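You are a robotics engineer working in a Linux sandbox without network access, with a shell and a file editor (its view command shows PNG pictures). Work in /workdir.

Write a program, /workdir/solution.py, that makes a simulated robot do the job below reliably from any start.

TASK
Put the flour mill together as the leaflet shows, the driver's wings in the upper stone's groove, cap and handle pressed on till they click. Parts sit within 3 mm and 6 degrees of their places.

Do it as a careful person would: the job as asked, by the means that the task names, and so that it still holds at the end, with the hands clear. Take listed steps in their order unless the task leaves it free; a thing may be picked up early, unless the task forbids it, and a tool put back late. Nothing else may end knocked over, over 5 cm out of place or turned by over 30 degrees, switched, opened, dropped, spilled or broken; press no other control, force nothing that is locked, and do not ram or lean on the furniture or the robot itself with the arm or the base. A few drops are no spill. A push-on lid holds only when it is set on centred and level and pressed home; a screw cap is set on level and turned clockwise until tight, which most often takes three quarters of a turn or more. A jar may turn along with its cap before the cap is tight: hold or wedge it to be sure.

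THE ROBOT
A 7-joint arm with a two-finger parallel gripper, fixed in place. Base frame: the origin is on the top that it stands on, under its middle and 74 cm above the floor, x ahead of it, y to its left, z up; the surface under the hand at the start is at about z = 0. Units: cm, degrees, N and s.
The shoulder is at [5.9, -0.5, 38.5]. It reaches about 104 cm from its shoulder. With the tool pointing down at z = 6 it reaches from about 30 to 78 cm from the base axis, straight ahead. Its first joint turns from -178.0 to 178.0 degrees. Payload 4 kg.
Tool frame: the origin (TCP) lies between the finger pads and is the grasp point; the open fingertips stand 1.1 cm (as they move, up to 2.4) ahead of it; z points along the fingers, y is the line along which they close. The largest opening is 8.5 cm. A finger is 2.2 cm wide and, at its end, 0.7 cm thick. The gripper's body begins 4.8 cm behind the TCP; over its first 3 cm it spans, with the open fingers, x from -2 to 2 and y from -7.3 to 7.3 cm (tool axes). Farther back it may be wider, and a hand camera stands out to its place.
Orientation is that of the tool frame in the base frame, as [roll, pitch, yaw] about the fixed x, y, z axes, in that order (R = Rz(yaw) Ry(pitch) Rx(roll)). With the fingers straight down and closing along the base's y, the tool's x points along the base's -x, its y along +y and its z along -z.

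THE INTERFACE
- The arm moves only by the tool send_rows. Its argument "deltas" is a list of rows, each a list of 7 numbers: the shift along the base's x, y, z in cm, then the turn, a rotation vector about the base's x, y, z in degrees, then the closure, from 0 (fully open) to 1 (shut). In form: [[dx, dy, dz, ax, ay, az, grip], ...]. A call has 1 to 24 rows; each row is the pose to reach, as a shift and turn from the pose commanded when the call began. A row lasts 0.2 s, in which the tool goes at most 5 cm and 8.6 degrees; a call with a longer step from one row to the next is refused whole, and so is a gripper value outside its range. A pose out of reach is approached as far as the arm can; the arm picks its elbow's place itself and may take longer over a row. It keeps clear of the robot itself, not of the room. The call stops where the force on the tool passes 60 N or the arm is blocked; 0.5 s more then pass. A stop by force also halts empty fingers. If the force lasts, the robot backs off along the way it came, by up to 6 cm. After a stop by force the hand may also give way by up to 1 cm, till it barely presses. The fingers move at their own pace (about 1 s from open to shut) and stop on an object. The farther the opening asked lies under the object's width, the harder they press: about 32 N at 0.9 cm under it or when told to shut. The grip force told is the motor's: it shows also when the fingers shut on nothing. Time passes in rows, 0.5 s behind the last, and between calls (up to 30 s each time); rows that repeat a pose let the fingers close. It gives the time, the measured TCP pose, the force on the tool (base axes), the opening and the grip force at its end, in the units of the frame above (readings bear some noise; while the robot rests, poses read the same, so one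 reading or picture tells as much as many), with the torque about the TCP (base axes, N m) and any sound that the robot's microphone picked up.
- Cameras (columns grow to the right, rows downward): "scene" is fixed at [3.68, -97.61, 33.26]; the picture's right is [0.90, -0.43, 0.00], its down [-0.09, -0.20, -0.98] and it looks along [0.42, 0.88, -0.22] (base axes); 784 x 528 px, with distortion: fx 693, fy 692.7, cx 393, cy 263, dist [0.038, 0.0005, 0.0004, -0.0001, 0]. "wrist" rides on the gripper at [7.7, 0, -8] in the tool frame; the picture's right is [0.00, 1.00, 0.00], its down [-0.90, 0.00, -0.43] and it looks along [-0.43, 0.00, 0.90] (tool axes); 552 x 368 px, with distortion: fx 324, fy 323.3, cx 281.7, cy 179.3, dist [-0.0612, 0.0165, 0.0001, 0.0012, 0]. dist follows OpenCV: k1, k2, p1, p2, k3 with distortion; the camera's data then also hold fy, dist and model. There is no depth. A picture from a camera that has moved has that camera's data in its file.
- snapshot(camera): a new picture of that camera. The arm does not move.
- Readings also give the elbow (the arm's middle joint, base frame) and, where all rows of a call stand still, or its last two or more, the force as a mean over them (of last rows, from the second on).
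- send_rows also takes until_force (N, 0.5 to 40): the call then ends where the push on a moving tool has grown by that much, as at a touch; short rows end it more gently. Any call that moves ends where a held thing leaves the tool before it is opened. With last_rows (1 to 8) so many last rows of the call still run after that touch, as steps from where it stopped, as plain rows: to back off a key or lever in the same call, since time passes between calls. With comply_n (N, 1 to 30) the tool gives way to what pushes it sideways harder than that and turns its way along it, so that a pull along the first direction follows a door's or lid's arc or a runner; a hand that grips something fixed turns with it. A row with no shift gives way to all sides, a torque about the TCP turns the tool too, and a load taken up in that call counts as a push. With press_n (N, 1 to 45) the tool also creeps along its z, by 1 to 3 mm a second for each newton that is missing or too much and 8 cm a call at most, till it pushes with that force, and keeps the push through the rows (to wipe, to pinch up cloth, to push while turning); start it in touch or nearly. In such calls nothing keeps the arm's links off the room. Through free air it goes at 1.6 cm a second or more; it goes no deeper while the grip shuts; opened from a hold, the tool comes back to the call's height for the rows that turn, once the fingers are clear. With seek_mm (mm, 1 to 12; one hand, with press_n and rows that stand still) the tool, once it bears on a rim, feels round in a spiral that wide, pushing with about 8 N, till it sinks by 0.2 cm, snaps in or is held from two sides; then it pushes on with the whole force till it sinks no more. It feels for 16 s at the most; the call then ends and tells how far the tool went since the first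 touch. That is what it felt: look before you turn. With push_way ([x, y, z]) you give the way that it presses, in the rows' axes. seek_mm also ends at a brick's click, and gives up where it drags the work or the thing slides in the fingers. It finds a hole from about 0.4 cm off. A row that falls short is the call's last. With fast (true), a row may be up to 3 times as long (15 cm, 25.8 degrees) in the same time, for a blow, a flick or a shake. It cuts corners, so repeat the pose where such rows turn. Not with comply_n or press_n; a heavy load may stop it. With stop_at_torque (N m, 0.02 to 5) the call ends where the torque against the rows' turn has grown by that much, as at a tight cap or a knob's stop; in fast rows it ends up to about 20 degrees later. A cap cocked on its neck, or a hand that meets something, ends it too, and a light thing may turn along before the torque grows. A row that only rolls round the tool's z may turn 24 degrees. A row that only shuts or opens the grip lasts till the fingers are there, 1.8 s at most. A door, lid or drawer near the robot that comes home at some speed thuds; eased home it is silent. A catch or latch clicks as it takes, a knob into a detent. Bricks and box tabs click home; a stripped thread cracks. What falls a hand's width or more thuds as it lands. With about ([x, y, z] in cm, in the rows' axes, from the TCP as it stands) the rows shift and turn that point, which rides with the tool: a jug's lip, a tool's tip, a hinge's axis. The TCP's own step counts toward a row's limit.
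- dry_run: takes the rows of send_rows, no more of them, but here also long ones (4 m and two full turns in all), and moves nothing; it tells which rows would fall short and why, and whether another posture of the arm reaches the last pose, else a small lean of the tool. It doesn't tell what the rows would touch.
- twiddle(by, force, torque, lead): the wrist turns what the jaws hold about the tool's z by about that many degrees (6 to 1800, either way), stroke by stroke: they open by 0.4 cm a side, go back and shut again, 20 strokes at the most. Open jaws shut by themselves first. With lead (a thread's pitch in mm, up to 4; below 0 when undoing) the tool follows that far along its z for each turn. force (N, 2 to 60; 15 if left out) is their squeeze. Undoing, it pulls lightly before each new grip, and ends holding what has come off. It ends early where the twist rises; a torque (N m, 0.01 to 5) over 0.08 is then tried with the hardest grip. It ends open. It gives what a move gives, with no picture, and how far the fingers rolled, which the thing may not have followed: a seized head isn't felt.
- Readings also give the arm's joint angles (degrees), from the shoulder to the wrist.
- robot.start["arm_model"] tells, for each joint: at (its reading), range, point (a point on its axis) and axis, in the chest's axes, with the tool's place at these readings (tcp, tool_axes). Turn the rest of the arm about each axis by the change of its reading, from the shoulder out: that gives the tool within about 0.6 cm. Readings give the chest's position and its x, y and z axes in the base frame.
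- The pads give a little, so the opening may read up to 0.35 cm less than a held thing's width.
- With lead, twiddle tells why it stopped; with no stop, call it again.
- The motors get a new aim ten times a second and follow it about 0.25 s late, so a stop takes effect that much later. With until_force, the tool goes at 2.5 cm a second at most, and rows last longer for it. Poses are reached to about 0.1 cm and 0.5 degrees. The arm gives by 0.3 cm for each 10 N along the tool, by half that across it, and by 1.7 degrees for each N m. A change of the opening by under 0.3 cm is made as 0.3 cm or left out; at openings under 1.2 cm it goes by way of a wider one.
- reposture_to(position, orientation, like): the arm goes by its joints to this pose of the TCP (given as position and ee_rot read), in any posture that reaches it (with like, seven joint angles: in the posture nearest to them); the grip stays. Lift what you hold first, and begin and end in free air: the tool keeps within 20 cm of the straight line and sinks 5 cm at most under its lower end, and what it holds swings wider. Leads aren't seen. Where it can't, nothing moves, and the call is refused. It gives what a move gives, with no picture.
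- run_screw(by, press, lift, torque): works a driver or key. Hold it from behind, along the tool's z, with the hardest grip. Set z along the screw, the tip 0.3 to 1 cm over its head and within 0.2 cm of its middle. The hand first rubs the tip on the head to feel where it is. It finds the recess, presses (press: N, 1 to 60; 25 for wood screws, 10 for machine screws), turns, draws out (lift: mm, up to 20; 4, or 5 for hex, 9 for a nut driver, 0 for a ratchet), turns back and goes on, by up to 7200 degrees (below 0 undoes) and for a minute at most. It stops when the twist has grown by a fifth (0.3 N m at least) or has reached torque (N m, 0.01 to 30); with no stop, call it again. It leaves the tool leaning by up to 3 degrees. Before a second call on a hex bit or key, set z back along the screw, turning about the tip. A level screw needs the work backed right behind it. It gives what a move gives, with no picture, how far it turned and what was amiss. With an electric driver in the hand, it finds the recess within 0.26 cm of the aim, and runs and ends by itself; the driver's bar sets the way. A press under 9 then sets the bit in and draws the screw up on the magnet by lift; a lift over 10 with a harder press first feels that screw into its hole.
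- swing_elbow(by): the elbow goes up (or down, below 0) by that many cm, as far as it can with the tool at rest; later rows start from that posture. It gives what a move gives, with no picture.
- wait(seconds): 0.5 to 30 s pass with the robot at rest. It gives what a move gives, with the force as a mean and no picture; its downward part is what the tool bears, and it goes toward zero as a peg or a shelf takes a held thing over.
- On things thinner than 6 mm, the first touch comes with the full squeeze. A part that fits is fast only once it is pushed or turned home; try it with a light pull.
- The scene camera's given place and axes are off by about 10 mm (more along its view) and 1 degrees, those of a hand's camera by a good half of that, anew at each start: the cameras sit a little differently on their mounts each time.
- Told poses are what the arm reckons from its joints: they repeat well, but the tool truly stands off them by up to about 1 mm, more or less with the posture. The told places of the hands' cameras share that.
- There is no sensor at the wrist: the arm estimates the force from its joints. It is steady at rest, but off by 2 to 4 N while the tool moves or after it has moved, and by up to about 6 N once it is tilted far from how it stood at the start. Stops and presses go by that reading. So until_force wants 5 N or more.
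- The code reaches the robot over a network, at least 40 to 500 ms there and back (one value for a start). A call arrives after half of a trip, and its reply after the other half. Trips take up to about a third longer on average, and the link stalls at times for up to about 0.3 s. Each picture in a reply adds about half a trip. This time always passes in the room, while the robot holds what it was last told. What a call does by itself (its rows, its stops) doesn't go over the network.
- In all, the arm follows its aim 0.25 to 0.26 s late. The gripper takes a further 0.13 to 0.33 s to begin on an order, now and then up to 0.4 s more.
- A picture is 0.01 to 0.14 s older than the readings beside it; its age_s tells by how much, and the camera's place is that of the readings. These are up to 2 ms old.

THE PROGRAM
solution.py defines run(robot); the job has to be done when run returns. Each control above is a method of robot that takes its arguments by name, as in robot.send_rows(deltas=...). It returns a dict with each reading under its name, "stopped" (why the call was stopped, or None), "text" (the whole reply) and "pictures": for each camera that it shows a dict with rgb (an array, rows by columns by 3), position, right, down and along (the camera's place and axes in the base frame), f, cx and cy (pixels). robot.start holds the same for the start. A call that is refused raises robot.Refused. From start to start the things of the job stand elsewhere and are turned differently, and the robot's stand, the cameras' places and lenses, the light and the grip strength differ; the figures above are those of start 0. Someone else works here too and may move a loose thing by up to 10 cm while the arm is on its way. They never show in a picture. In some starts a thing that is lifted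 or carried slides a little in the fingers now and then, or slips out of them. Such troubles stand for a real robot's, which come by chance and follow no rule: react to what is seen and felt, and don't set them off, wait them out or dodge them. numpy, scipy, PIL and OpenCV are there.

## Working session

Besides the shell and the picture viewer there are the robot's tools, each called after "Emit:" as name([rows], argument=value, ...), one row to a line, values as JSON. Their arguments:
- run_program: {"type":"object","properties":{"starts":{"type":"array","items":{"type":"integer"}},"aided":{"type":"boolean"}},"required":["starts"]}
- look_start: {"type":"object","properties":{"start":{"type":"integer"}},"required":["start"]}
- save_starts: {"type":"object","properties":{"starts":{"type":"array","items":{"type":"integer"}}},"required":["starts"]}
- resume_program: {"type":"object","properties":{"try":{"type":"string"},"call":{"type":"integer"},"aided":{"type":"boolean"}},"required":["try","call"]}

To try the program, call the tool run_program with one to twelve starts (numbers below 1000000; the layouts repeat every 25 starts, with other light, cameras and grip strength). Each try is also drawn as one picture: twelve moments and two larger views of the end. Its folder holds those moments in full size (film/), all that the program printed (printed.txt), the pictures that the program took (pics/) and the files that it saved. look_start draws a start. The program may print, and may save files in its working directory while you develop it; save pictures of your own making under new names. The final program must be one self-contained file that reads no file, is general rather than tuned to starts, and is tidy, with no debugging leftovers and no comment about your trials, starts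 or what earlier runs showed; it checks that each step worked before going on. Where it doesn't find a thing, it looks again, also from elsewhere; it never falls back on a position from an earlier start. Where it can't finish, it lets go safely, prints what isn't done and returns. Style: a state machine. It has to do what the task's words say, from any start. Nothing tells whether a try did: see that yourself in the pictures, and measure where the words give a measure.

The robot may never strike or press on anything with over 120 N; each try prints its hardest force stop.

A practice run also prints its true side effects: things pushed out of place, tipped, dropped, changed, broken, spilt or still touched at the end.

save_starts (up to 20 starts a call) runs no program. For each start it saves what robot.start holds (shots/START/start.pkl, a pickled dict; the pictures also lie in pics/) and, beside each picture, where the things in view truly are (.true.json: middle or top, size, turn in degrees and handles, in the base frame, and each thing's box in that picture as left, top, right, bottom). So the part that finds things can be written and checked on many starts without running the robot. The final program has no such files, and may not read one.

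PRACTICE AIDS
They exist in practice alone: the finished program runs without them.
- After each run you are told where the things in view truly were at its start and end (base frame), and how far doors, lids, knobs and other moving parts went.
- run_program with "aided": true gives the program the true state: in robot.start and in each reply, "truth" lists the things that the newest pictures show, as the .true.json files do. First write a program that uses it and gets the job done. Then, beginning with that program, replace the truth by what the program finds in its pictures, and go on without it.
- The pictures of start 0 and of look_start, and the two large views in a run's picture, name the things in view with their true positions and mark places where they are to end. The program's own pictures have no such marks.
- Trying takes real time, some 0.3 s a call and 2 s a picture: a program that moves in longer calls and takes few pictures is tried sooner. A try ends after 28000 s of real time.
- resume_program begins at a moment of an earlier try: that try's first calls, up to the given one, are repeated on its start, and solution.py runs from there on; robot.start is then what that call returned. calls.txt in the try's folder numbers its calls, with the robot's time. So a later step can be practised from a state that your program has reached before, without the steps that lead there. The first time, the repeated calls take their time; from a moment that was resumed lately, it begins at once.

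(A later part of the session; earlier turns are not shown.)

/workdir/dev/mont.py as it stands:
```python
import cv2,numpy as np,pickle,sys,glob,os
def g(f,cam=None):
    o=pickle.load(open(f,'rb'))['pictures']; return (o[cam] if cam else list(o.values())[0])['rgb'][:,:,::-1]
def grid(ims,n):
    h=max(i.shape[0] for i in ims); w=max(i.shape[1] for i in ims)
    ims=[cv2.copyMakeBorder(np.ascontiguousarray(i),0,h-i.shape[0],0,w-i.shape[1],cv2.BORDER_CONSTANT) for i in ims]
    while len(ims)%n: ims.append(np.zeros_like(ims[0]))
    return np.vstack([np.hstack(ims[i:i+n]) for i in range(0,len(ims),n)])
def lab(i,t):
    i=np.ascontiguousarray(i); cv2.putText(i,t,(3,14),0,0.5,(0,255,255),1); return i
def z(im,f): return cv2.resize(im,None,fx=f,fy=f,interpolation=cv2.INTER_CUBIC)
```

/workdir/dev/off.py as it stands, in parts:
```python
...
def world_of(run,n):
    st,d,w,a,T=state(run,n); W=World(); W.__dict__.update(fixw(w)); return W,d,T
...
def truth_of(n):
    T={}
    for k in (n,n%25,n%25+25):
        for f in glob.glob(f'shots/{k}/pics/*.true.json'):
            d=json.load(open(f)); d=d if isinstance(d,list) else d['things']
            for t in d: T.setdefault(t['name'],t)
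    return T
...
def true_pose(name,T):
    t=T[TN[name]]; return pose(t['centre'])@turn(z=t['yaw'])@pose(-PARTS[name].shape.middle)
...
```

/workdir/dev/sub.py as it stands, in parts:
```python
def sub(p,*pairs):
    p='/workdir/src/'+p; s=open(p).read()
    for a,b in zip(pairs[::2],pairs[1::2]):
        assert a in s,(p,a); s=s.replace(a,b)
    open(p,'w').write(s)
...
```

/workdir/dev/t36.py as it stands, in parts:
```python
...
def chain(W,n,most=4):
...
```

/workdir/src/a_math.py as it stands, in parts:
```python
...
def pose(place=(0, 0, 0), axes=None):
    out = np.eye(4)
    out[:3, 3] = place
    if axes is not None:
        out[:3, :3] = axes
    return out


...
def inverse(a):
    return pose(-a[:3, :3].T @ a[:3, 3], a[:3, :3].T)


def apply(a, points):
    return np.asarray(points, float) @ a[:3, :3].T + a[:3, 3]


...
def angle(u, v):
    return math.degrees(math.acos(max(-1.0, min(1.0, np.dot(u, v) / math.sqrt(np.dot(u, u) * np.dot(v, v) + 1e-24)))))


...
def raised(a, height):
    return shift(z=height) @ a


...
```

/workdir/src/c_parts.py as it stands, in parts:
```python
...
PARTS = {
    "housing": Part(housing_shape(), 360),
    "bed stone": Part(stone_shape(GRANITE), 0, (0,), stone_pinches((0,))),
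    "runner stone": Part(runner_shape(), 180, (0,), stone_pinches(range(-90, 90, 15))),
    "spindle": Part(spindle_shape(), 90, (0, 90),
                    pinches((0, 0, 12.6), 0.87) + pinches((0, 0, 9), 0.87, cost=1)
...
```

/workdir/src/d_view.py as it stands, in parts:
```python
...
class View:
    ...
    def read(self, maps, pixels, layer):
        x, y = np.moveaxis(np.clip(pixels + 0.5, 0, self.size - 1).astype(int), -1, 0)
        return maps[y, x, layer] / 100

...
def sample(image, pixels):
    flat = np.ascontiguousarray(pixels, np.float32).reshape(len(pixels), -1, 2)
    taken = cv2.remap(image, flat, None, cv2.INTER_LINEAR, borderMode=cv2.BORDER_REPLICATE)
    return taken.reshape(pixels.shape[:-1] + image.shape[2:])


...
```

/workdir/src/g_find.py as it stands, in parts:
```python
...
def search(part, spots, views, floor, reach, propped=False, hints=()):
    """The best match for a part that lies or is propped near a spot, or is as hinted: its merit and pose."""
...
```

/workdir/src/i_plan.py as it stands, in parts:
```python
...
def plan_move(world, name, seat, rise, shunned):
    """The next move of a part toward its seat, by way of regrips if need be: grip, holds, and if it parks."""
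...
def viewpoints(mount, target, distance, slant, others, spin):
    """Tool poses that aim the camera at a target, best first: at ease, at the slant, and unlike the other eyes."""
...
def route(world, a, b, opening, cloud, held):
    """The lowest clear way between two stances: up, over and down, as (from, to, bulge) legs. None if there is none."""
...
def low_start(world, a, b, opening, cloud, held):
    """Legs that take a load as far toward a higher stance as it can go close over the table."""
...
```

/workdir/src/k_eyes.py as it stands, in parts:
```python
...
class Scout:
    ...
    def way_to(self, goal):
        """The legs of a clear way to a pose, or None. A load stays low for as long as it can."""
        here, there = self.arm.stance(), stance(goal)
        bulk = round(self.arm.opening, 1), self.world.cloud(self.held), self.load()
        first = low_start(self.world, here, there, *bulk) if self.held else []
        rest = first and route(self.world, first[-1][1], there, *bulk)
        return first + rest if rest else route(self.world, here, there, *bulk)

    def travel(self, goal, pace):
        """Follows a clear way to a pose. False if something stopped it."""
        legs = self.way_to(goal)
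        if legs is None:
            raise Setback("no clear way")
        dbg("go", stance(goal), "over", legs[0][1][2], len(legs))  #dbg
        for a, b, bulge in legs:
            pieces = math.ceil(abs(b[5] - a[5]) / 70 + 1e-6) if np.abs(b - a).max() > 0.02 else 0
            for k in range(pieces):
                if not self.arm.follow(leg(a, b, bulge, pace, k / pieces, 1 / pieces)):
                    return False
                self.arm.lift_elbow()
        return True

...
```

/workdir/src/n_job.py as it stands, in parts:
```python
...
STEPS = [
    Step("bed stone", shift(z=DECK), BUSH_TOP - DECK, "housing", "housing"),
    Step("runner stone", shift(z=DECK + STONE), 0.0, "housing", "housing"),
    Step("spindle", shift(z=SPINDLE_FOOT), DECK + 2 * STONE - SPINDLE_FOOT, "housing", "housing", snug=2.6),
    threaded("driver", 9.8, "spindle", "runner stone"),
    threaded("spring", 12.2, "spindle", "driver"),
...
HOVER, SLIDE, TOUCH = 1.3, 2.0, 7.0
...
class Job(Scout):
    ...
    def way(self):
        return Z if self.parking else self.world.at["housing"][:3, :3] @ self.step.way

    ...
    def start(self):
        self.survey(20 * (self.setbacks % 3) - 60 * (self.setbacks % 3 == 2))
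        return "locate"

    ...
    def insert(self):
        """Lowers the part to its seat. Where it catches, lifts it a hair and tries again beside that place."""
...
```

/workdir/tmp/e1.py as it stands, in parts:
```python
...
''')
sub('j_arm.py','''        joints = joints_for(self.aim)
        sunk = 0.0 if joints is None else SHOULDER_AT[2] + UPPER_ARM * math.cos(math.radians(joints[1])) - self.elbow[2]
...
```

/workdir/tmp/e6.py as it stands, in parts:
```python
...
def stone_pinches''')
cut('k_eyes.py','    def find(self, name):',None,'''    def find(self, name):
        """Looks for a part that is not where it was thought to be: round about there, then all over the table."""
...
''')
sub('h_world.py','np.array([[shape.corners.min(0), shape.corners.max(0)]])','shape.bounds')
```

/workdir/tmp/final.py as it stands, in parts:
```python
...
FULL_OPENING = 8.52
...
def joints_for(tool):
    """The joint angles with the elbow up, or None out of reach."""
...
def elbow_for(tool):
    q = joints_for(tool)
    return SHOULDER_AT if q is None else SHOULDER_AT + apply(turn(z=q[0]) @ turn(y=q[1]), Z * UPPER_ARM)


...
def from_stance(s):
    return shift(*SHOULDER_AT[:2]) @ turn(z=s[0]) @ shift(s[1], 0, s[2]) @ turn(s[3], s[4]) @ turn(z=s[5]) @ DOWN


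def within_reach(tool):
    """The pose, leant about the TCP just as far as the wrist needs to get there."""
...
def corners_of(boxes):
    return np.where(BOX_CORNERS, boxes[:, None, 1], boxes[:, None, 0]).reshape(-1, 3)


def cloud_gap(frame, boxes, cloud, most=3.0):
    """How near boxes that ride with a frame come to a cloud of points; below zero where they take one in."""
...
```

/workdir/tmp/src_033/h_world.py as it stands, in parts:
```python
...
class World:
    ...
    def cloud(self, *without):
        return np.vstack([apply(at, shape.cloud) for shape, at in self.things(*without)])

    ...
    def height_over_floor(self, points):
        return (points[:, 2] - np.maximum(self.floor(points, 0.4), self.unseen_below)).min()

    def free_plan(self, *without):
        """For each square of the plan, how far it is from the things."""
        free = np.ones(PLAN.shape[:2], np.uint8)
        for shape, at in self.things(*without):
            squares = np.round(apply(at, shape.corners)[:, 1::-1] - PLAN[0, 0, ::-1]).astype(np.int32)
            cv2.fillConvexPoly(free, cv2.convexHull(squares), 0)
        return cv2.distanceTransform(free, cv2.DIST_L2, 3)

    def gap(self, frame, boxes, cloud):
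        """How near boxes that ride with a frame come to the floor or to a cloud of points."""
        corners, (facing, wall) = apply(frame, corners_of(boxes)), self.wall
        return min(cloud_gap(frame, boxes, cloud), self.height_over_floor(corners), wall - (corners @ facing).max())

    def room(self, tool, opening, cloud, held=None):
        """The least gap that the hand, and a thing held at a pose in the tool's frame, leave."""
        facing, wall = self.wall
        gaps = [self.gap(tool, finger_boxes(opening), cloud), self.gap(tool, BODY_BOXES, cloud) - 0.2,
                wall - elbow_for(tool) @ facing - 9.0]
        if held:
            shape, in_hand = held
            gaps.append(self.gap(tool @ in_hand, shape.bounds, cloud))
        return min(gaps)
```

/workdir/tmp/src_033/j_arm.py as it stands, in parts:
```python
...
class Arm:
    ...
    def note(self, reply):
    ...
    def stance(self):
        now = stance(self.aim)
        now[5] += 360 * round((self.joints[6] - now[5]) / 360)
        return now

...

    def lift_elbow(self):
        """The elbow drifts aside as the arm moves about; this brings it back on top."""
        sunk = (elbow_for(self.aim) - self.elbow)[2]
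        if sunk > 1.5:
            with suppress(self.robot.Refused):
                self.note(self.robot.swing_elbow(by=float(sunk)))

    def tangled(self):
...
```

```bash
cd /workdir && sed -n '1058,1084p' runs/033_start17/log.txt | grep -v '\[time\|snap\|wait sec' | sed 's/  */ /g; s/the commanded pose.*//' | cut -c1-200; grep -n '^wall' runs/033_start17/log.txt; ls runs/033_start17/ | grep -v '^[so][0-9]\|^ck'; ls runs/033_start17/film; grep -l 'hardest press of base' runs/03[0-3]*/log.txt runs/02[89]*/log.txt; cat runs/033_start17/printed.txt | tail -5
```

```text
go [ 51.63 47.99 9.98 0. 0. 135.1 ] over 9.98 1
 [629] 13x[0.07,0.73,0.01,-0.07,0.11,52.59,0.0] p=[35.81,36.91,9.95] F=[-2.3,2.5,1.6] w=8.5 q=[34,50,-26,100,33,37,55] 
 [630] swing_elbow by=1.78 p=[35.86,36.93,9.99] F=[-1.9,0.8,1.8] w=8.5 q=[42,48,-13,101,17,34,68] 
 [631] 13x[0.06,0.73,0.01,-0.0,0.08,52.59,0.0] p=[35.86,37.63,10.02] F=[-1.8,0.4,1.5] w=8.5 q=[35,51,-27,99,34,39,106] 
 [632] swing_elbow by=1.91 p=[35.88,37.65,10.02] F=[-2.9,0.9,0.6] w=8.5 q=[44,48,-12,99,16,34,121] 
measure cap 0.71 at [35.02 37.28 2.25] yaw -133.7 tilt 91.0
== plan cap
plan 3.2 [-1.93 0. 2.1 ] 1.77 [ 53.43 47.65 4.14 -19.92 10.35 -95.85] 4.18 5.39 [ 4.6 46.62 20.35 -68.82 -12.93 100.62] 4.18 False
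== pick cap
go [ 53.32 48.34 9.09 -19.94 10.31 -95.74] over 9.09 1
 [635] 15x[-0.23,0.29,-0.22,-3.42,-4.75,-57.22,0.0] p=[35.64,37.92,9.79] F=[-1.6,-0.4,0.4] w=8.5 q=[59,48,7,97,0,38,75] 
 [636] 15x[-0.24,0.28,-0.22,-1.03,-9.85,-56.66,0.0] p=[35.42,38.23,9.54] F=[-2.2,0.0,-0.9] w=8.5 q=[75,53,27,94,-16,44,28] 
 [637] 15x[-0.24,0.28,-0.22,1.39,-14.85,-55.57,0.0] p=[36.19,38.56,10.39] F=[-3.0,0.0,2.3] w=8.5 q=[83,58,40,90,-25,51,-22] stopped in row 15: the arm was blocked (forearm on something outside); 
!! setback pick stopped on the way: stopped in row 15: the arm was blocked (forearm on something outside); 
== recover cap
 [638] 3x[0.0,0.0,0.0,0.0,0.0,0.0,0.0] p=[36.21,38.55,10.41] F=[-3.0,0.1,2.3] w=8.5 q=[83,58,40,90,-25,51,-22] ['mean force: [-2.93,-0.05,2.32]','hardest press of base,trunk or arm so far: 73 N','stop
== locate cap
go [ 51.92 46.37 10.04 0. 0. -29.82] over 10.04 1
 [639] 5x[-1.59,-2.06,-0.35,13.58,7.81,5.96,0.0] p=[34.56,36.49,10.09] F=[-2.3,0.8,0.9] w=8.5 q=[69,48,26,104,-34,36,0] ['hardest press of base,trunk or arm so far: 73 N','stops so far: 1']
107:wall 59.56
calls.txt
film
film.png
log.txt
pics
printed.txt
solution.py
00_0s.png
01_45s.png
02_118s.png
03_201s.png
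04_328s.png
05_461s.png
06_713s.png
07_1003s.png
08_1235s.png
09_1443s.png
10_1778s.png
11_1987s.png
runs/033_start17/log.txt
runs/029_start7/log.txt
runs/029_start9/log.txt
The mill is put together.
```

```bash
cd /workdir && grep -h 'leant' runs/029_start7/log.txt runs/029_start9/log.txt | sed 's/  */ /g; s/the commanded pose is now the measured one//g' | cut -c1-260; grep -n 'seek housing\|^leaflet' runs/033_start17/log.txt; python - <<'E'
import cv2,sys
sys.path.insert(0,'dev')
from mont import *
a=cv2.imread('runs/033_start17/film/10_1778s.png'); b=g('shots/42/start.pkl','scene'); print(a.shape)
cv2.imwrite('tmp/m.png',grid([cv2.resize(a,None,fx=528/a.shape[0],fy=528/a.shape[0]),b],2))
E
```

```text
 [228] 24x[-3.1,2.08,0.0,15.87,-40.88,-68.92,0.0] p=[24.44,33.36,13.1] F=[-1.2,2.1,0.4] w=8.52 q=[110,46,42,122,-8,22,-133] ['the forearm leant on something,up to 49 N','hardest press of base,trunk or arm so far: 49 N']
 [229] 10x[-3.1,-4.09,0.0,11.06,-9.57,-14.58,0.0] p=[22.49,31.62,12.98] F=[-0.7,2.6,0.7] w=8.52 q=[114,45,36,128,16,17,-171] ["out of reach,approached as far as the arm can: row 4 (row 4: the arm would meet the robot's body; short by 0.7 cm and 3.0 degrees)",'
 [230] 3x[0.0,0.0,0.0,0.0,0.0,0.0,0.0] p=[22.48,31.63,12.98] F=[-0.5,2.5,0.5] w=8.52 q=[114,45,36,128,16,17,-171] ['mean force: [-0.66,2.6,0.57]','the forearm leant on something,up to 19 N','hardest press of base,trunk or arm so far: 49 N']
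 [231] 11x[4.44,-0.82,-1.99,-5.35,36.01,-12.37,0.0] p=[26.9,30.9,10.96] F=[-0.2,0.3,0.2] w=8.52 q=[59,45,5,106,-5,44,-130] ['the forearm leant on something,up to 19 N','hardest press of base,trunk or arm so far: 49 N']
 [1069] 24x[-0.84,0.55,-0.86,23.22,-24.19,-121.4,0.0] p=[38.66,41.91,10.18] F=[1.2,0.2,0.8] w=8.51 q=[92,63,52,90,-35,46,-55] stopped in row 24: the arm was blocked (forearm on something outside);  ['the forearm leant on something,up to 77 N','hardest press of
31:seek housing 0.52 at [53.82  2.11  3.37] yaw 135.1 tilt 0.1
108:leaflet at [ 32.75 -16.83  13.28] yaw 134.5 tilt 0.4
(400, 640, 3)
```

View /workdir/tmp/m.png

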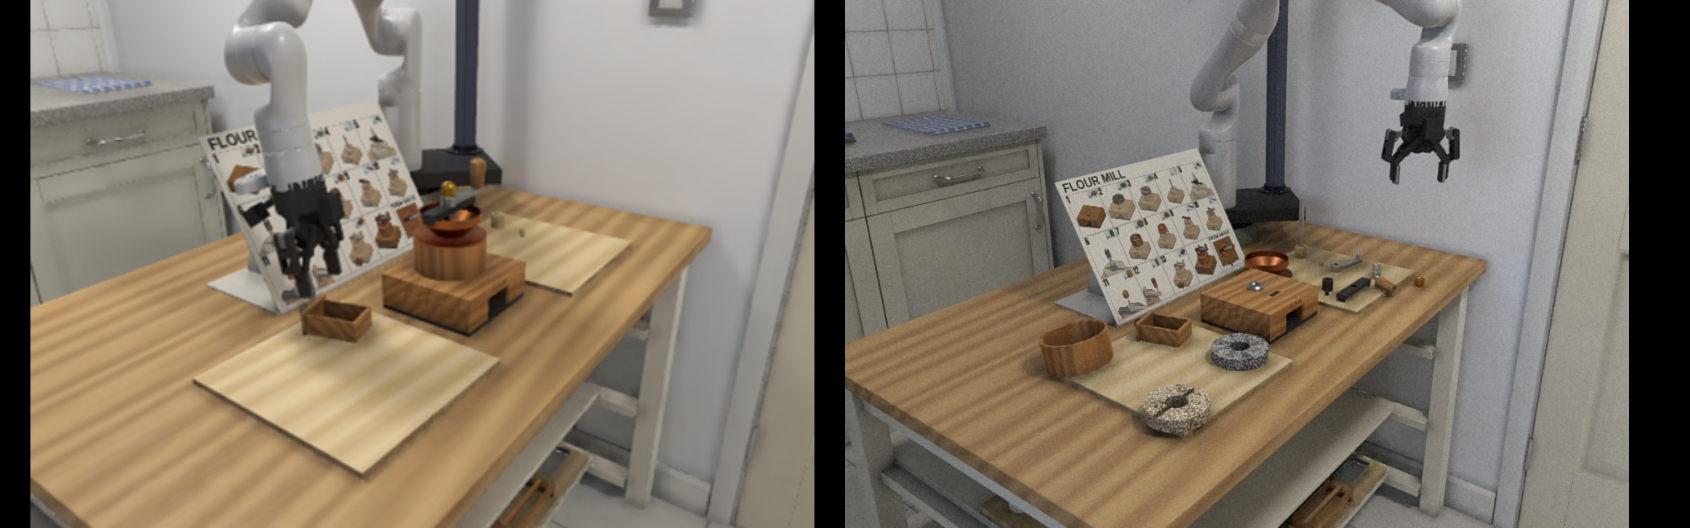

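```bash
cd /workdir && cat > dev/t47.py <<'E'
import re,glob,numpy as np
rows=[]
for f in glob.glob('runs/03[13]_start*/log.txt'):
    prev=None
    for l in open(f):
        m=re.search(r'q=\[([^\]]*)\]',l)
        if not m: continue
        q=eval(m[1])
        if 'swing_elbow' in l: rows.append((float(re.search(r'by=([\d.]+)',l)[1]),prev[2],q[2],prev[1],q[1],l.split(']')[-2][-150:] if "['" in l else ''))
        prev=q
print(len(rows))
import random; random.seed(1)
for r in sorted(random.sample(rows,22)): print(r)
E
python dev/t47.py; grep -h -A14 'swing_elbow' runs/033_start17/calls.txt | head -5
```

```text
721
(1.63, -28, -15, 44, 41, '')
(1.63, 40, 23, 31, 28, '')
(1.67, -30, -11, 42, 39, '')
(1.69, 37, 20, 39, 36, '')
(1.73, -45, -25, 26, 21, '')
(1.77, -27, -16, 54, 52, '')
(1.85, -32, -12, 40, 36, '')
(1.91, -33, -19, 73, 71, '')
(1.98, 33, 18, 66, 64, '')
(2.07, 33, 17, 57, 54, '')
(2.08, -47, -26, 28, 23, '')
(2.12, 31, 13, 57, 55, '')
(2.15, -29, -16, 57, 55, '')
(2.17, -29, -11, 55, 52, '')
(2.17, 46, 25, 34, 30, '')
(2.24, -49, -26, 28, 22, '')
(2.27, -31, -12, 54, 51, '')
(2.32, -30, -12, 57, 54, '')
(2.41, -30, -10, 53, 50, '')
(2.44, 34, 16, 57, 55, '')
(2.79, -36, -18, 71, 68, '')
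(4.64, 44, 12, 58, 51, '')
52 119.7 s swing_elbow
53 122.2 s send_rows
54 123.3 s wait
55 123.3 s snapshot
56 126.4 s send_rows
```

```bash
cd /workdir && python - <<'E'
import sys; sys.path.insert(0,'dev')
from sub import *
sub('j_arm.py','''    def lift_elbow(self):
        """The elbow drifts aside as the arm moves about; this brings it back on top."""
        sunk = (elbow_for(self.aim) - self.elbow)[2]
        if sunk > 1.5:
            with suppress(self.robot.Refused):
                self.note(self.robot.swing_elbow(by=float(sunk)))
''','''    def lift_elbow(self, anyway):
        """The elbow drifts aside as the arm moves about; this brings it back on top."""
        sunk = (elbow_for(self.aim) - self.elbow)[2]
        if sunk > 1.5 or anyway:
            with suppress(self.robot.Refused):
                self.note(self.robot.swing_elbow(by=float(max(sunk, 0) + 0.6)))
''')
sub('k_eyes.py','''            pieces = math.ceil(abs(b[5] - a[5]) / 70 + 1e-6) if np.abs(b - a).max() > 0.02 else 0
''','''            spin = 70 if min(to_wall(elbow_for(from_stance(end))) for end in (a, b)) > 26 else 35
            pieces = math.ceil(abs(b[5] - a[5]) / spin + 1e-6) if np.abs(b - a).max() > 0.02 else 0
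''','''                self.arm.lift_elbow()
''','''                self.arm.lift_elbow(to_wall(self.arm.elbow) < min(18, to_wall(elbow_for(self.arm.aim)) - 4))
''','''        legs = self.way_to(goal)
        if legs is None:''','''        legs, to_wall = self.way_to(goal), self.world.to_wall
        if legs is None:''')
sub('h_world.py','''        corners, (facing, wall) = apply(frame, corners_of(boxes)), self.wall
        return min(cloud_gap(frame, boxes, cloud), self.height_over_floor(corners), wall - (corners @ facing).max())
''','''        corners = apply(frame, corners_of(boxes))
        return min(cloud_gap(frame, boxes, cloud), self.height_over_floor(corners), self.to_wall(corners))
''','''        facing, wall = self.wall
        gaps =''','''        gaps =''','''wall - elbow_for(tool) @ facing - 9.0]''','''self.to_wall(elbow_for(tool)) - 9.0]''',
'''    def free_plan(self''','''    def to_wall(self, points):
        facing, wall = self.wall
        return wall - np.max(points @ facing)

    def free_plan(self''')
E
dev/lg.sh 033_start24 | sed -n '1,/== locate/p' | cut -c1-120; cat > dev/t48.py <<'E'
exec(open('dev/off.py').read()); exec(open('src/n_job.py').read())
run,n=sys.argv[1].split(':'); W,d,T=world_of(run,int(n)); H=W.at['housing']; TT=truth_of(int(run.split('start')[1]))
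for step in STEPS:
    name=step.name; chain=[]
    if name not in W.at: print(name,'not known'); continue
    if name=='drawer': W.at[name]=true_pose(name,TT)
    c=apply(W.at[name],PARTS[name].shape.middle)
    vp=[round(o[0],1) for o in viewpoints(d['mount'],c,16+1.2*PARTS[name].shape.radius,28,[],0) if W.room(o[1],FULL_OPENING,W.cloud())>2][:60]
    for k in range(4):
        mv=plan_move(W,name,pose(H[:3,:3]@step.way*step.short)@H@step.seat,step.entry*step.way[2]+HOVER,[])
        if mv is None: chain.append('NONE'); break
        g,s,t,park=mv; W.at[name]=t.at
        a=stance(pose(s.way*3.5)@s.tool); b=stance(within_reach(raised(t.tool,(0 if park else step.entry*step.way[2]-step.short*step.way[2])+3.3)))
        bulk=(round(g.width,1),W.cloud(name),(PARTS[name].shape,inverse(g.tool))); first=low_start(W,a,b,*bulk); rest=route(W,first[-1][1] if first else a,b,*bulk)
        low=f"low z{first[-1][1][2]:.0f} to {np.linalg.norm(from_stance(first[-1][1])[:2,3]-t.tool[:2,3]):.0f} of {np.linalg.norm(s.tool[:2,3]-t.tool[:2,3]):.0f}" if first else 'no low'
        chain.append(f'{g.cost:.1f}+{s.cost:.0f}+{t.cost:.0f} q1 {joints_for(s.tool)[0]:.0f} {low} legs {len(rest) if rest else None}'+(f'>{angle(t.at[:3,2],Z):.0f}' if park else ''))
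        if not park: break
    W.at[name]=H@step.seat
    print(name,c.round(0),len(vp),vp[:1],' | '.join(chain),flush=True)
E
(python dev/t48.py 033_start19:100 > tmp/a.txt 2>&1 &); python dev/t48.py 033_start24:95; sleep 20; cat tmp/a.txt
```

```text
== start bed stone
seek housing 0.58 at [39.63 39.89 3.48] yaw -179.3 tilt 0.0
seek leaflet 0.73 at [49.97 11.03 13.78] yaw 172.2 tilt 0.0
mount [0.13 -0.14 -0.3 -0.58 0.23 0.03] [0.66] at [40.02 39.74 3.51] yaw -179.6 tilt 0.0
seek board 0.4 at [67.93 41.82 0.38] yaw 5.8 tilt 0.2
seek board 0.44 at [15.25 40.23 0.44] yaw -0.2 tilt 0.2
wall 58.16
leaflet at [50.18 10.82 13.58] yaw 172.1 tilt 0.6
seek board 0.51 at [15.29 40.25 0.42] yaw -0.1 tilt 0.1
seek board 0.45 at [67.84 41.79 0.41] yaw 5.8 tilt 0.1
socket [0.16 0.11 0.35 0.13 0.09 0.16 0.13 0.14] at [9.23 29.24 8.69] yaw 179.9 tilt 0.1
seek hopper 0.63 at [22.29 32.67 3.36] yaw 1.3 tilt 0.1
seek bed stone 0.66 at [59.98 49.51 2.15] yaw -0.0 tilt 1.2
seek runner stone 0.49 at [81.84 48.24 1.98] yaw 22.5 tilt 10.8
seek bar 0.63 at [26.89 54.05 1.39] yaw 37.2 tilt 5.5
seek driver 0.58 at [17.77 42.3 2.19] yaw 158.7 tilt 0.3
seek cap 0.82 at [11.88 48.44 2.] yaw 3.3 tilt 1.2
seek drawer 0.55 at [60.56 34.98 2.67] yaw -135.7 tilt 176.2
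seek hoop 0.61 at [77.06 33.33 3.69] yaw 2.3 tilt 0.1
seek crank 0.53 at [5.72 40.3 2.38] yaw 97.6 tilt 3.0
seek spring 0.55 at [11.12 38.24 2.52] yaw 1.5 tilt 5.5
seek handle 0.43 at [5. 56.28 1.69] yaw 20.8 tilt 76.2
== locate bed stone
bed stone [60. 50.  2.] 60 [0.6] 2.0+0+1 q1 44 no low legs 3
runner stone [82. 48.  2.] 60 [1.2] 3.5+1+2 q1 31 low z11 to 20 of 42 legs 3
spindle [ 9. 29.  9.] 60 [np.float64(0.3)] 0.0+0+0 q1 65 low z22 to 10 of 32 legs 3
driver [18. 42.  2.] 60 [np.float64(0.3)] 2.0+1+2 q1 60 low z11 to 12 of 21 legs 3
spring [11. 38.  3.] 60 [np.float64(0.4)] 1.2+1+1 q1 72 low z11 to 12 of 28 legs 3
hoop [77. 33.  4.] 60 [0.6] 0.2+1+1 q1 37 low z15 to 15 of 33 legs 3
hopper [22. 33.  3.] 60 [np.float64(0.1)] 1.2+0+1 q1 57 no low legs 3
bar [27. 54.  1.] 60 [np.float64(0.2)] 3.2+0+0 q1 68 no low legs 3
crank [ 6. 40.  2.] 60 [np.float64(0.9)] 5.2+1+0 q1 82 low z10 to 12 of 27 legs 3
cap [12. 48.  2.] 60 [np.float64(0.6)] 2.0+1+0 q1 76 low z8 to 16 of 29 legs 3
handle [ 5. 56.  2.] 60 [np.float64(1.3)] 4.2+4+4 q1 78 low z8 to 17 of 34 legs 3
drawer [60. 35.  3.] 60 [0.0] 3.1+0+0 q1 30 no low legs 3
bed stone [ 41. -27.   2.] 60 [0.0] 2.0+0+1 q1 -37 no low legs 3
runner stone [ 32. -37.   2.] 60 [0.0] 0.6+0+0 q1 -51 low z7 to 18 of 29 legs 3
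spindle [61. 27.  9.] 60 [0.0] 0.0+0+0 q1 26 low z22 to 9 of 37 legs 3
driver [61.  7.  2.] 60 [0.0] 2.0+0+2 q1 13 low z8 to 15 of 21 legs 3
spring [71.  8.  2.] 60 [0.0] 0.2+0+1 q1 5 low z12 to 9 of 29 legs 3
hoop [ 13. -27.   4.] 60 [0.3] 0.2+1+1 q1 -61 low z15 to 14 of 38 legs 3
hopper [54. 15.  3.] 60 [0.0] 1.2+0+1 q1 10 no low legs 3
bar [65. -3.  1.] 60 [0.0] 3.2+0+0 q1 -6 no low legs 3
crank [71. 17.  3.] 60 [0.0] 2.0+0+0 q1 11 low z8 to 15 of 31 legs 3
cap [78.  6.  1.] 60 [0.6] 3.2+1+0 q1 1 low z7 to 16 of 35 legs 3
handle [68. 24.  2.] 60 [0.0] 2.0+0+0 q1 22 no low legs 3>85 | 2.0+1+3 q1 3 low z13 to 2 of 10 legs None
```

```bash
cd /workdir && ls && ls src dev && wc -l src/*.py && cat dev/build.sh dev/final.sh
```

```text
dev
pics
runs
shots
solution.py
src
start0
tmp
dev:
base0.py
build.sh
e1.py
e2.py
ex1.py
ex10.py
ex2.py
ex3.py
ex4.py
ex5.py
ex6.py
ex7.py
ex8.py
ex9.py
final.sh
flip.py
lg.sh
lib.py
lint.py
m1.py
measure.py
measure2.py
models0.py
mont.py
off.py
ov.py
pics.py
rec.py
sm.sh
sub.py
t1.py
t10.py
t11.py
t12.py
t13.py
t14.py
t15.py
t16.py
t17.py
t18.py
t19.py
t2.py
t20.py
t21.py
t22.py
t23.py
t24.py
t25.py
t26.py
t27.py
t28.py
t29.py
t3.py
t30.py
t31.py
t32.py
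t33.py
t34.py
t35.py
t36.py
t37.py
t38.py
t39.py
t4.py
t40.py
t41.py
t42.py
t43.py
t44.py
t45.py
t46.py
t47.py
t48.py
t5.py
t6.py
t7.py
t8.py
t9.py
tr.py
x_drop.py
x_tangle.py

src:
a_math.py
b_shape.py
c_parts.py
d_view.py
e_fit.py
f_kin.py
g_find.py
h_world.py
i_plan.py
j_arm.py
k_eyes.py
n_job.py
   105 src/a_math.py
    90 src/b_shape.py
   191 src/c_parts.py
   232 src/d_view.py
    60 src/e_fit.py
   126 src/f_kin.py
   266 src/g_find.py
    72 src/h_world.py
   231 src/i_plan.py
    98 src/j_arm.py
   258 src/k_eyes.py
   589 src/n_job.py
  2318 total
#!/bin/bash
# usage: build.sh LIMIT [RESUME-tuple] [extra file]
cd /workdir
{ cat src/[a-z]_*.py dev/rec.py; echo "LIMIT=${1:-99}"; echo "RESUME=${2:-None}"; [ -n "$3" ] && cat "$3"; } > solution.py
python dev/lint.py solution.py
#!/bin/bash
# builds the self-contained program into $1 (default solution.py)
cd /workdir; out=${1:-solution.py}
cat src/[a-z]_*.py | grep -v '#dbg$' > $out
python dev/lint.py $out x; grep -n 'dbg\|show(' $out; wc -l $out
```

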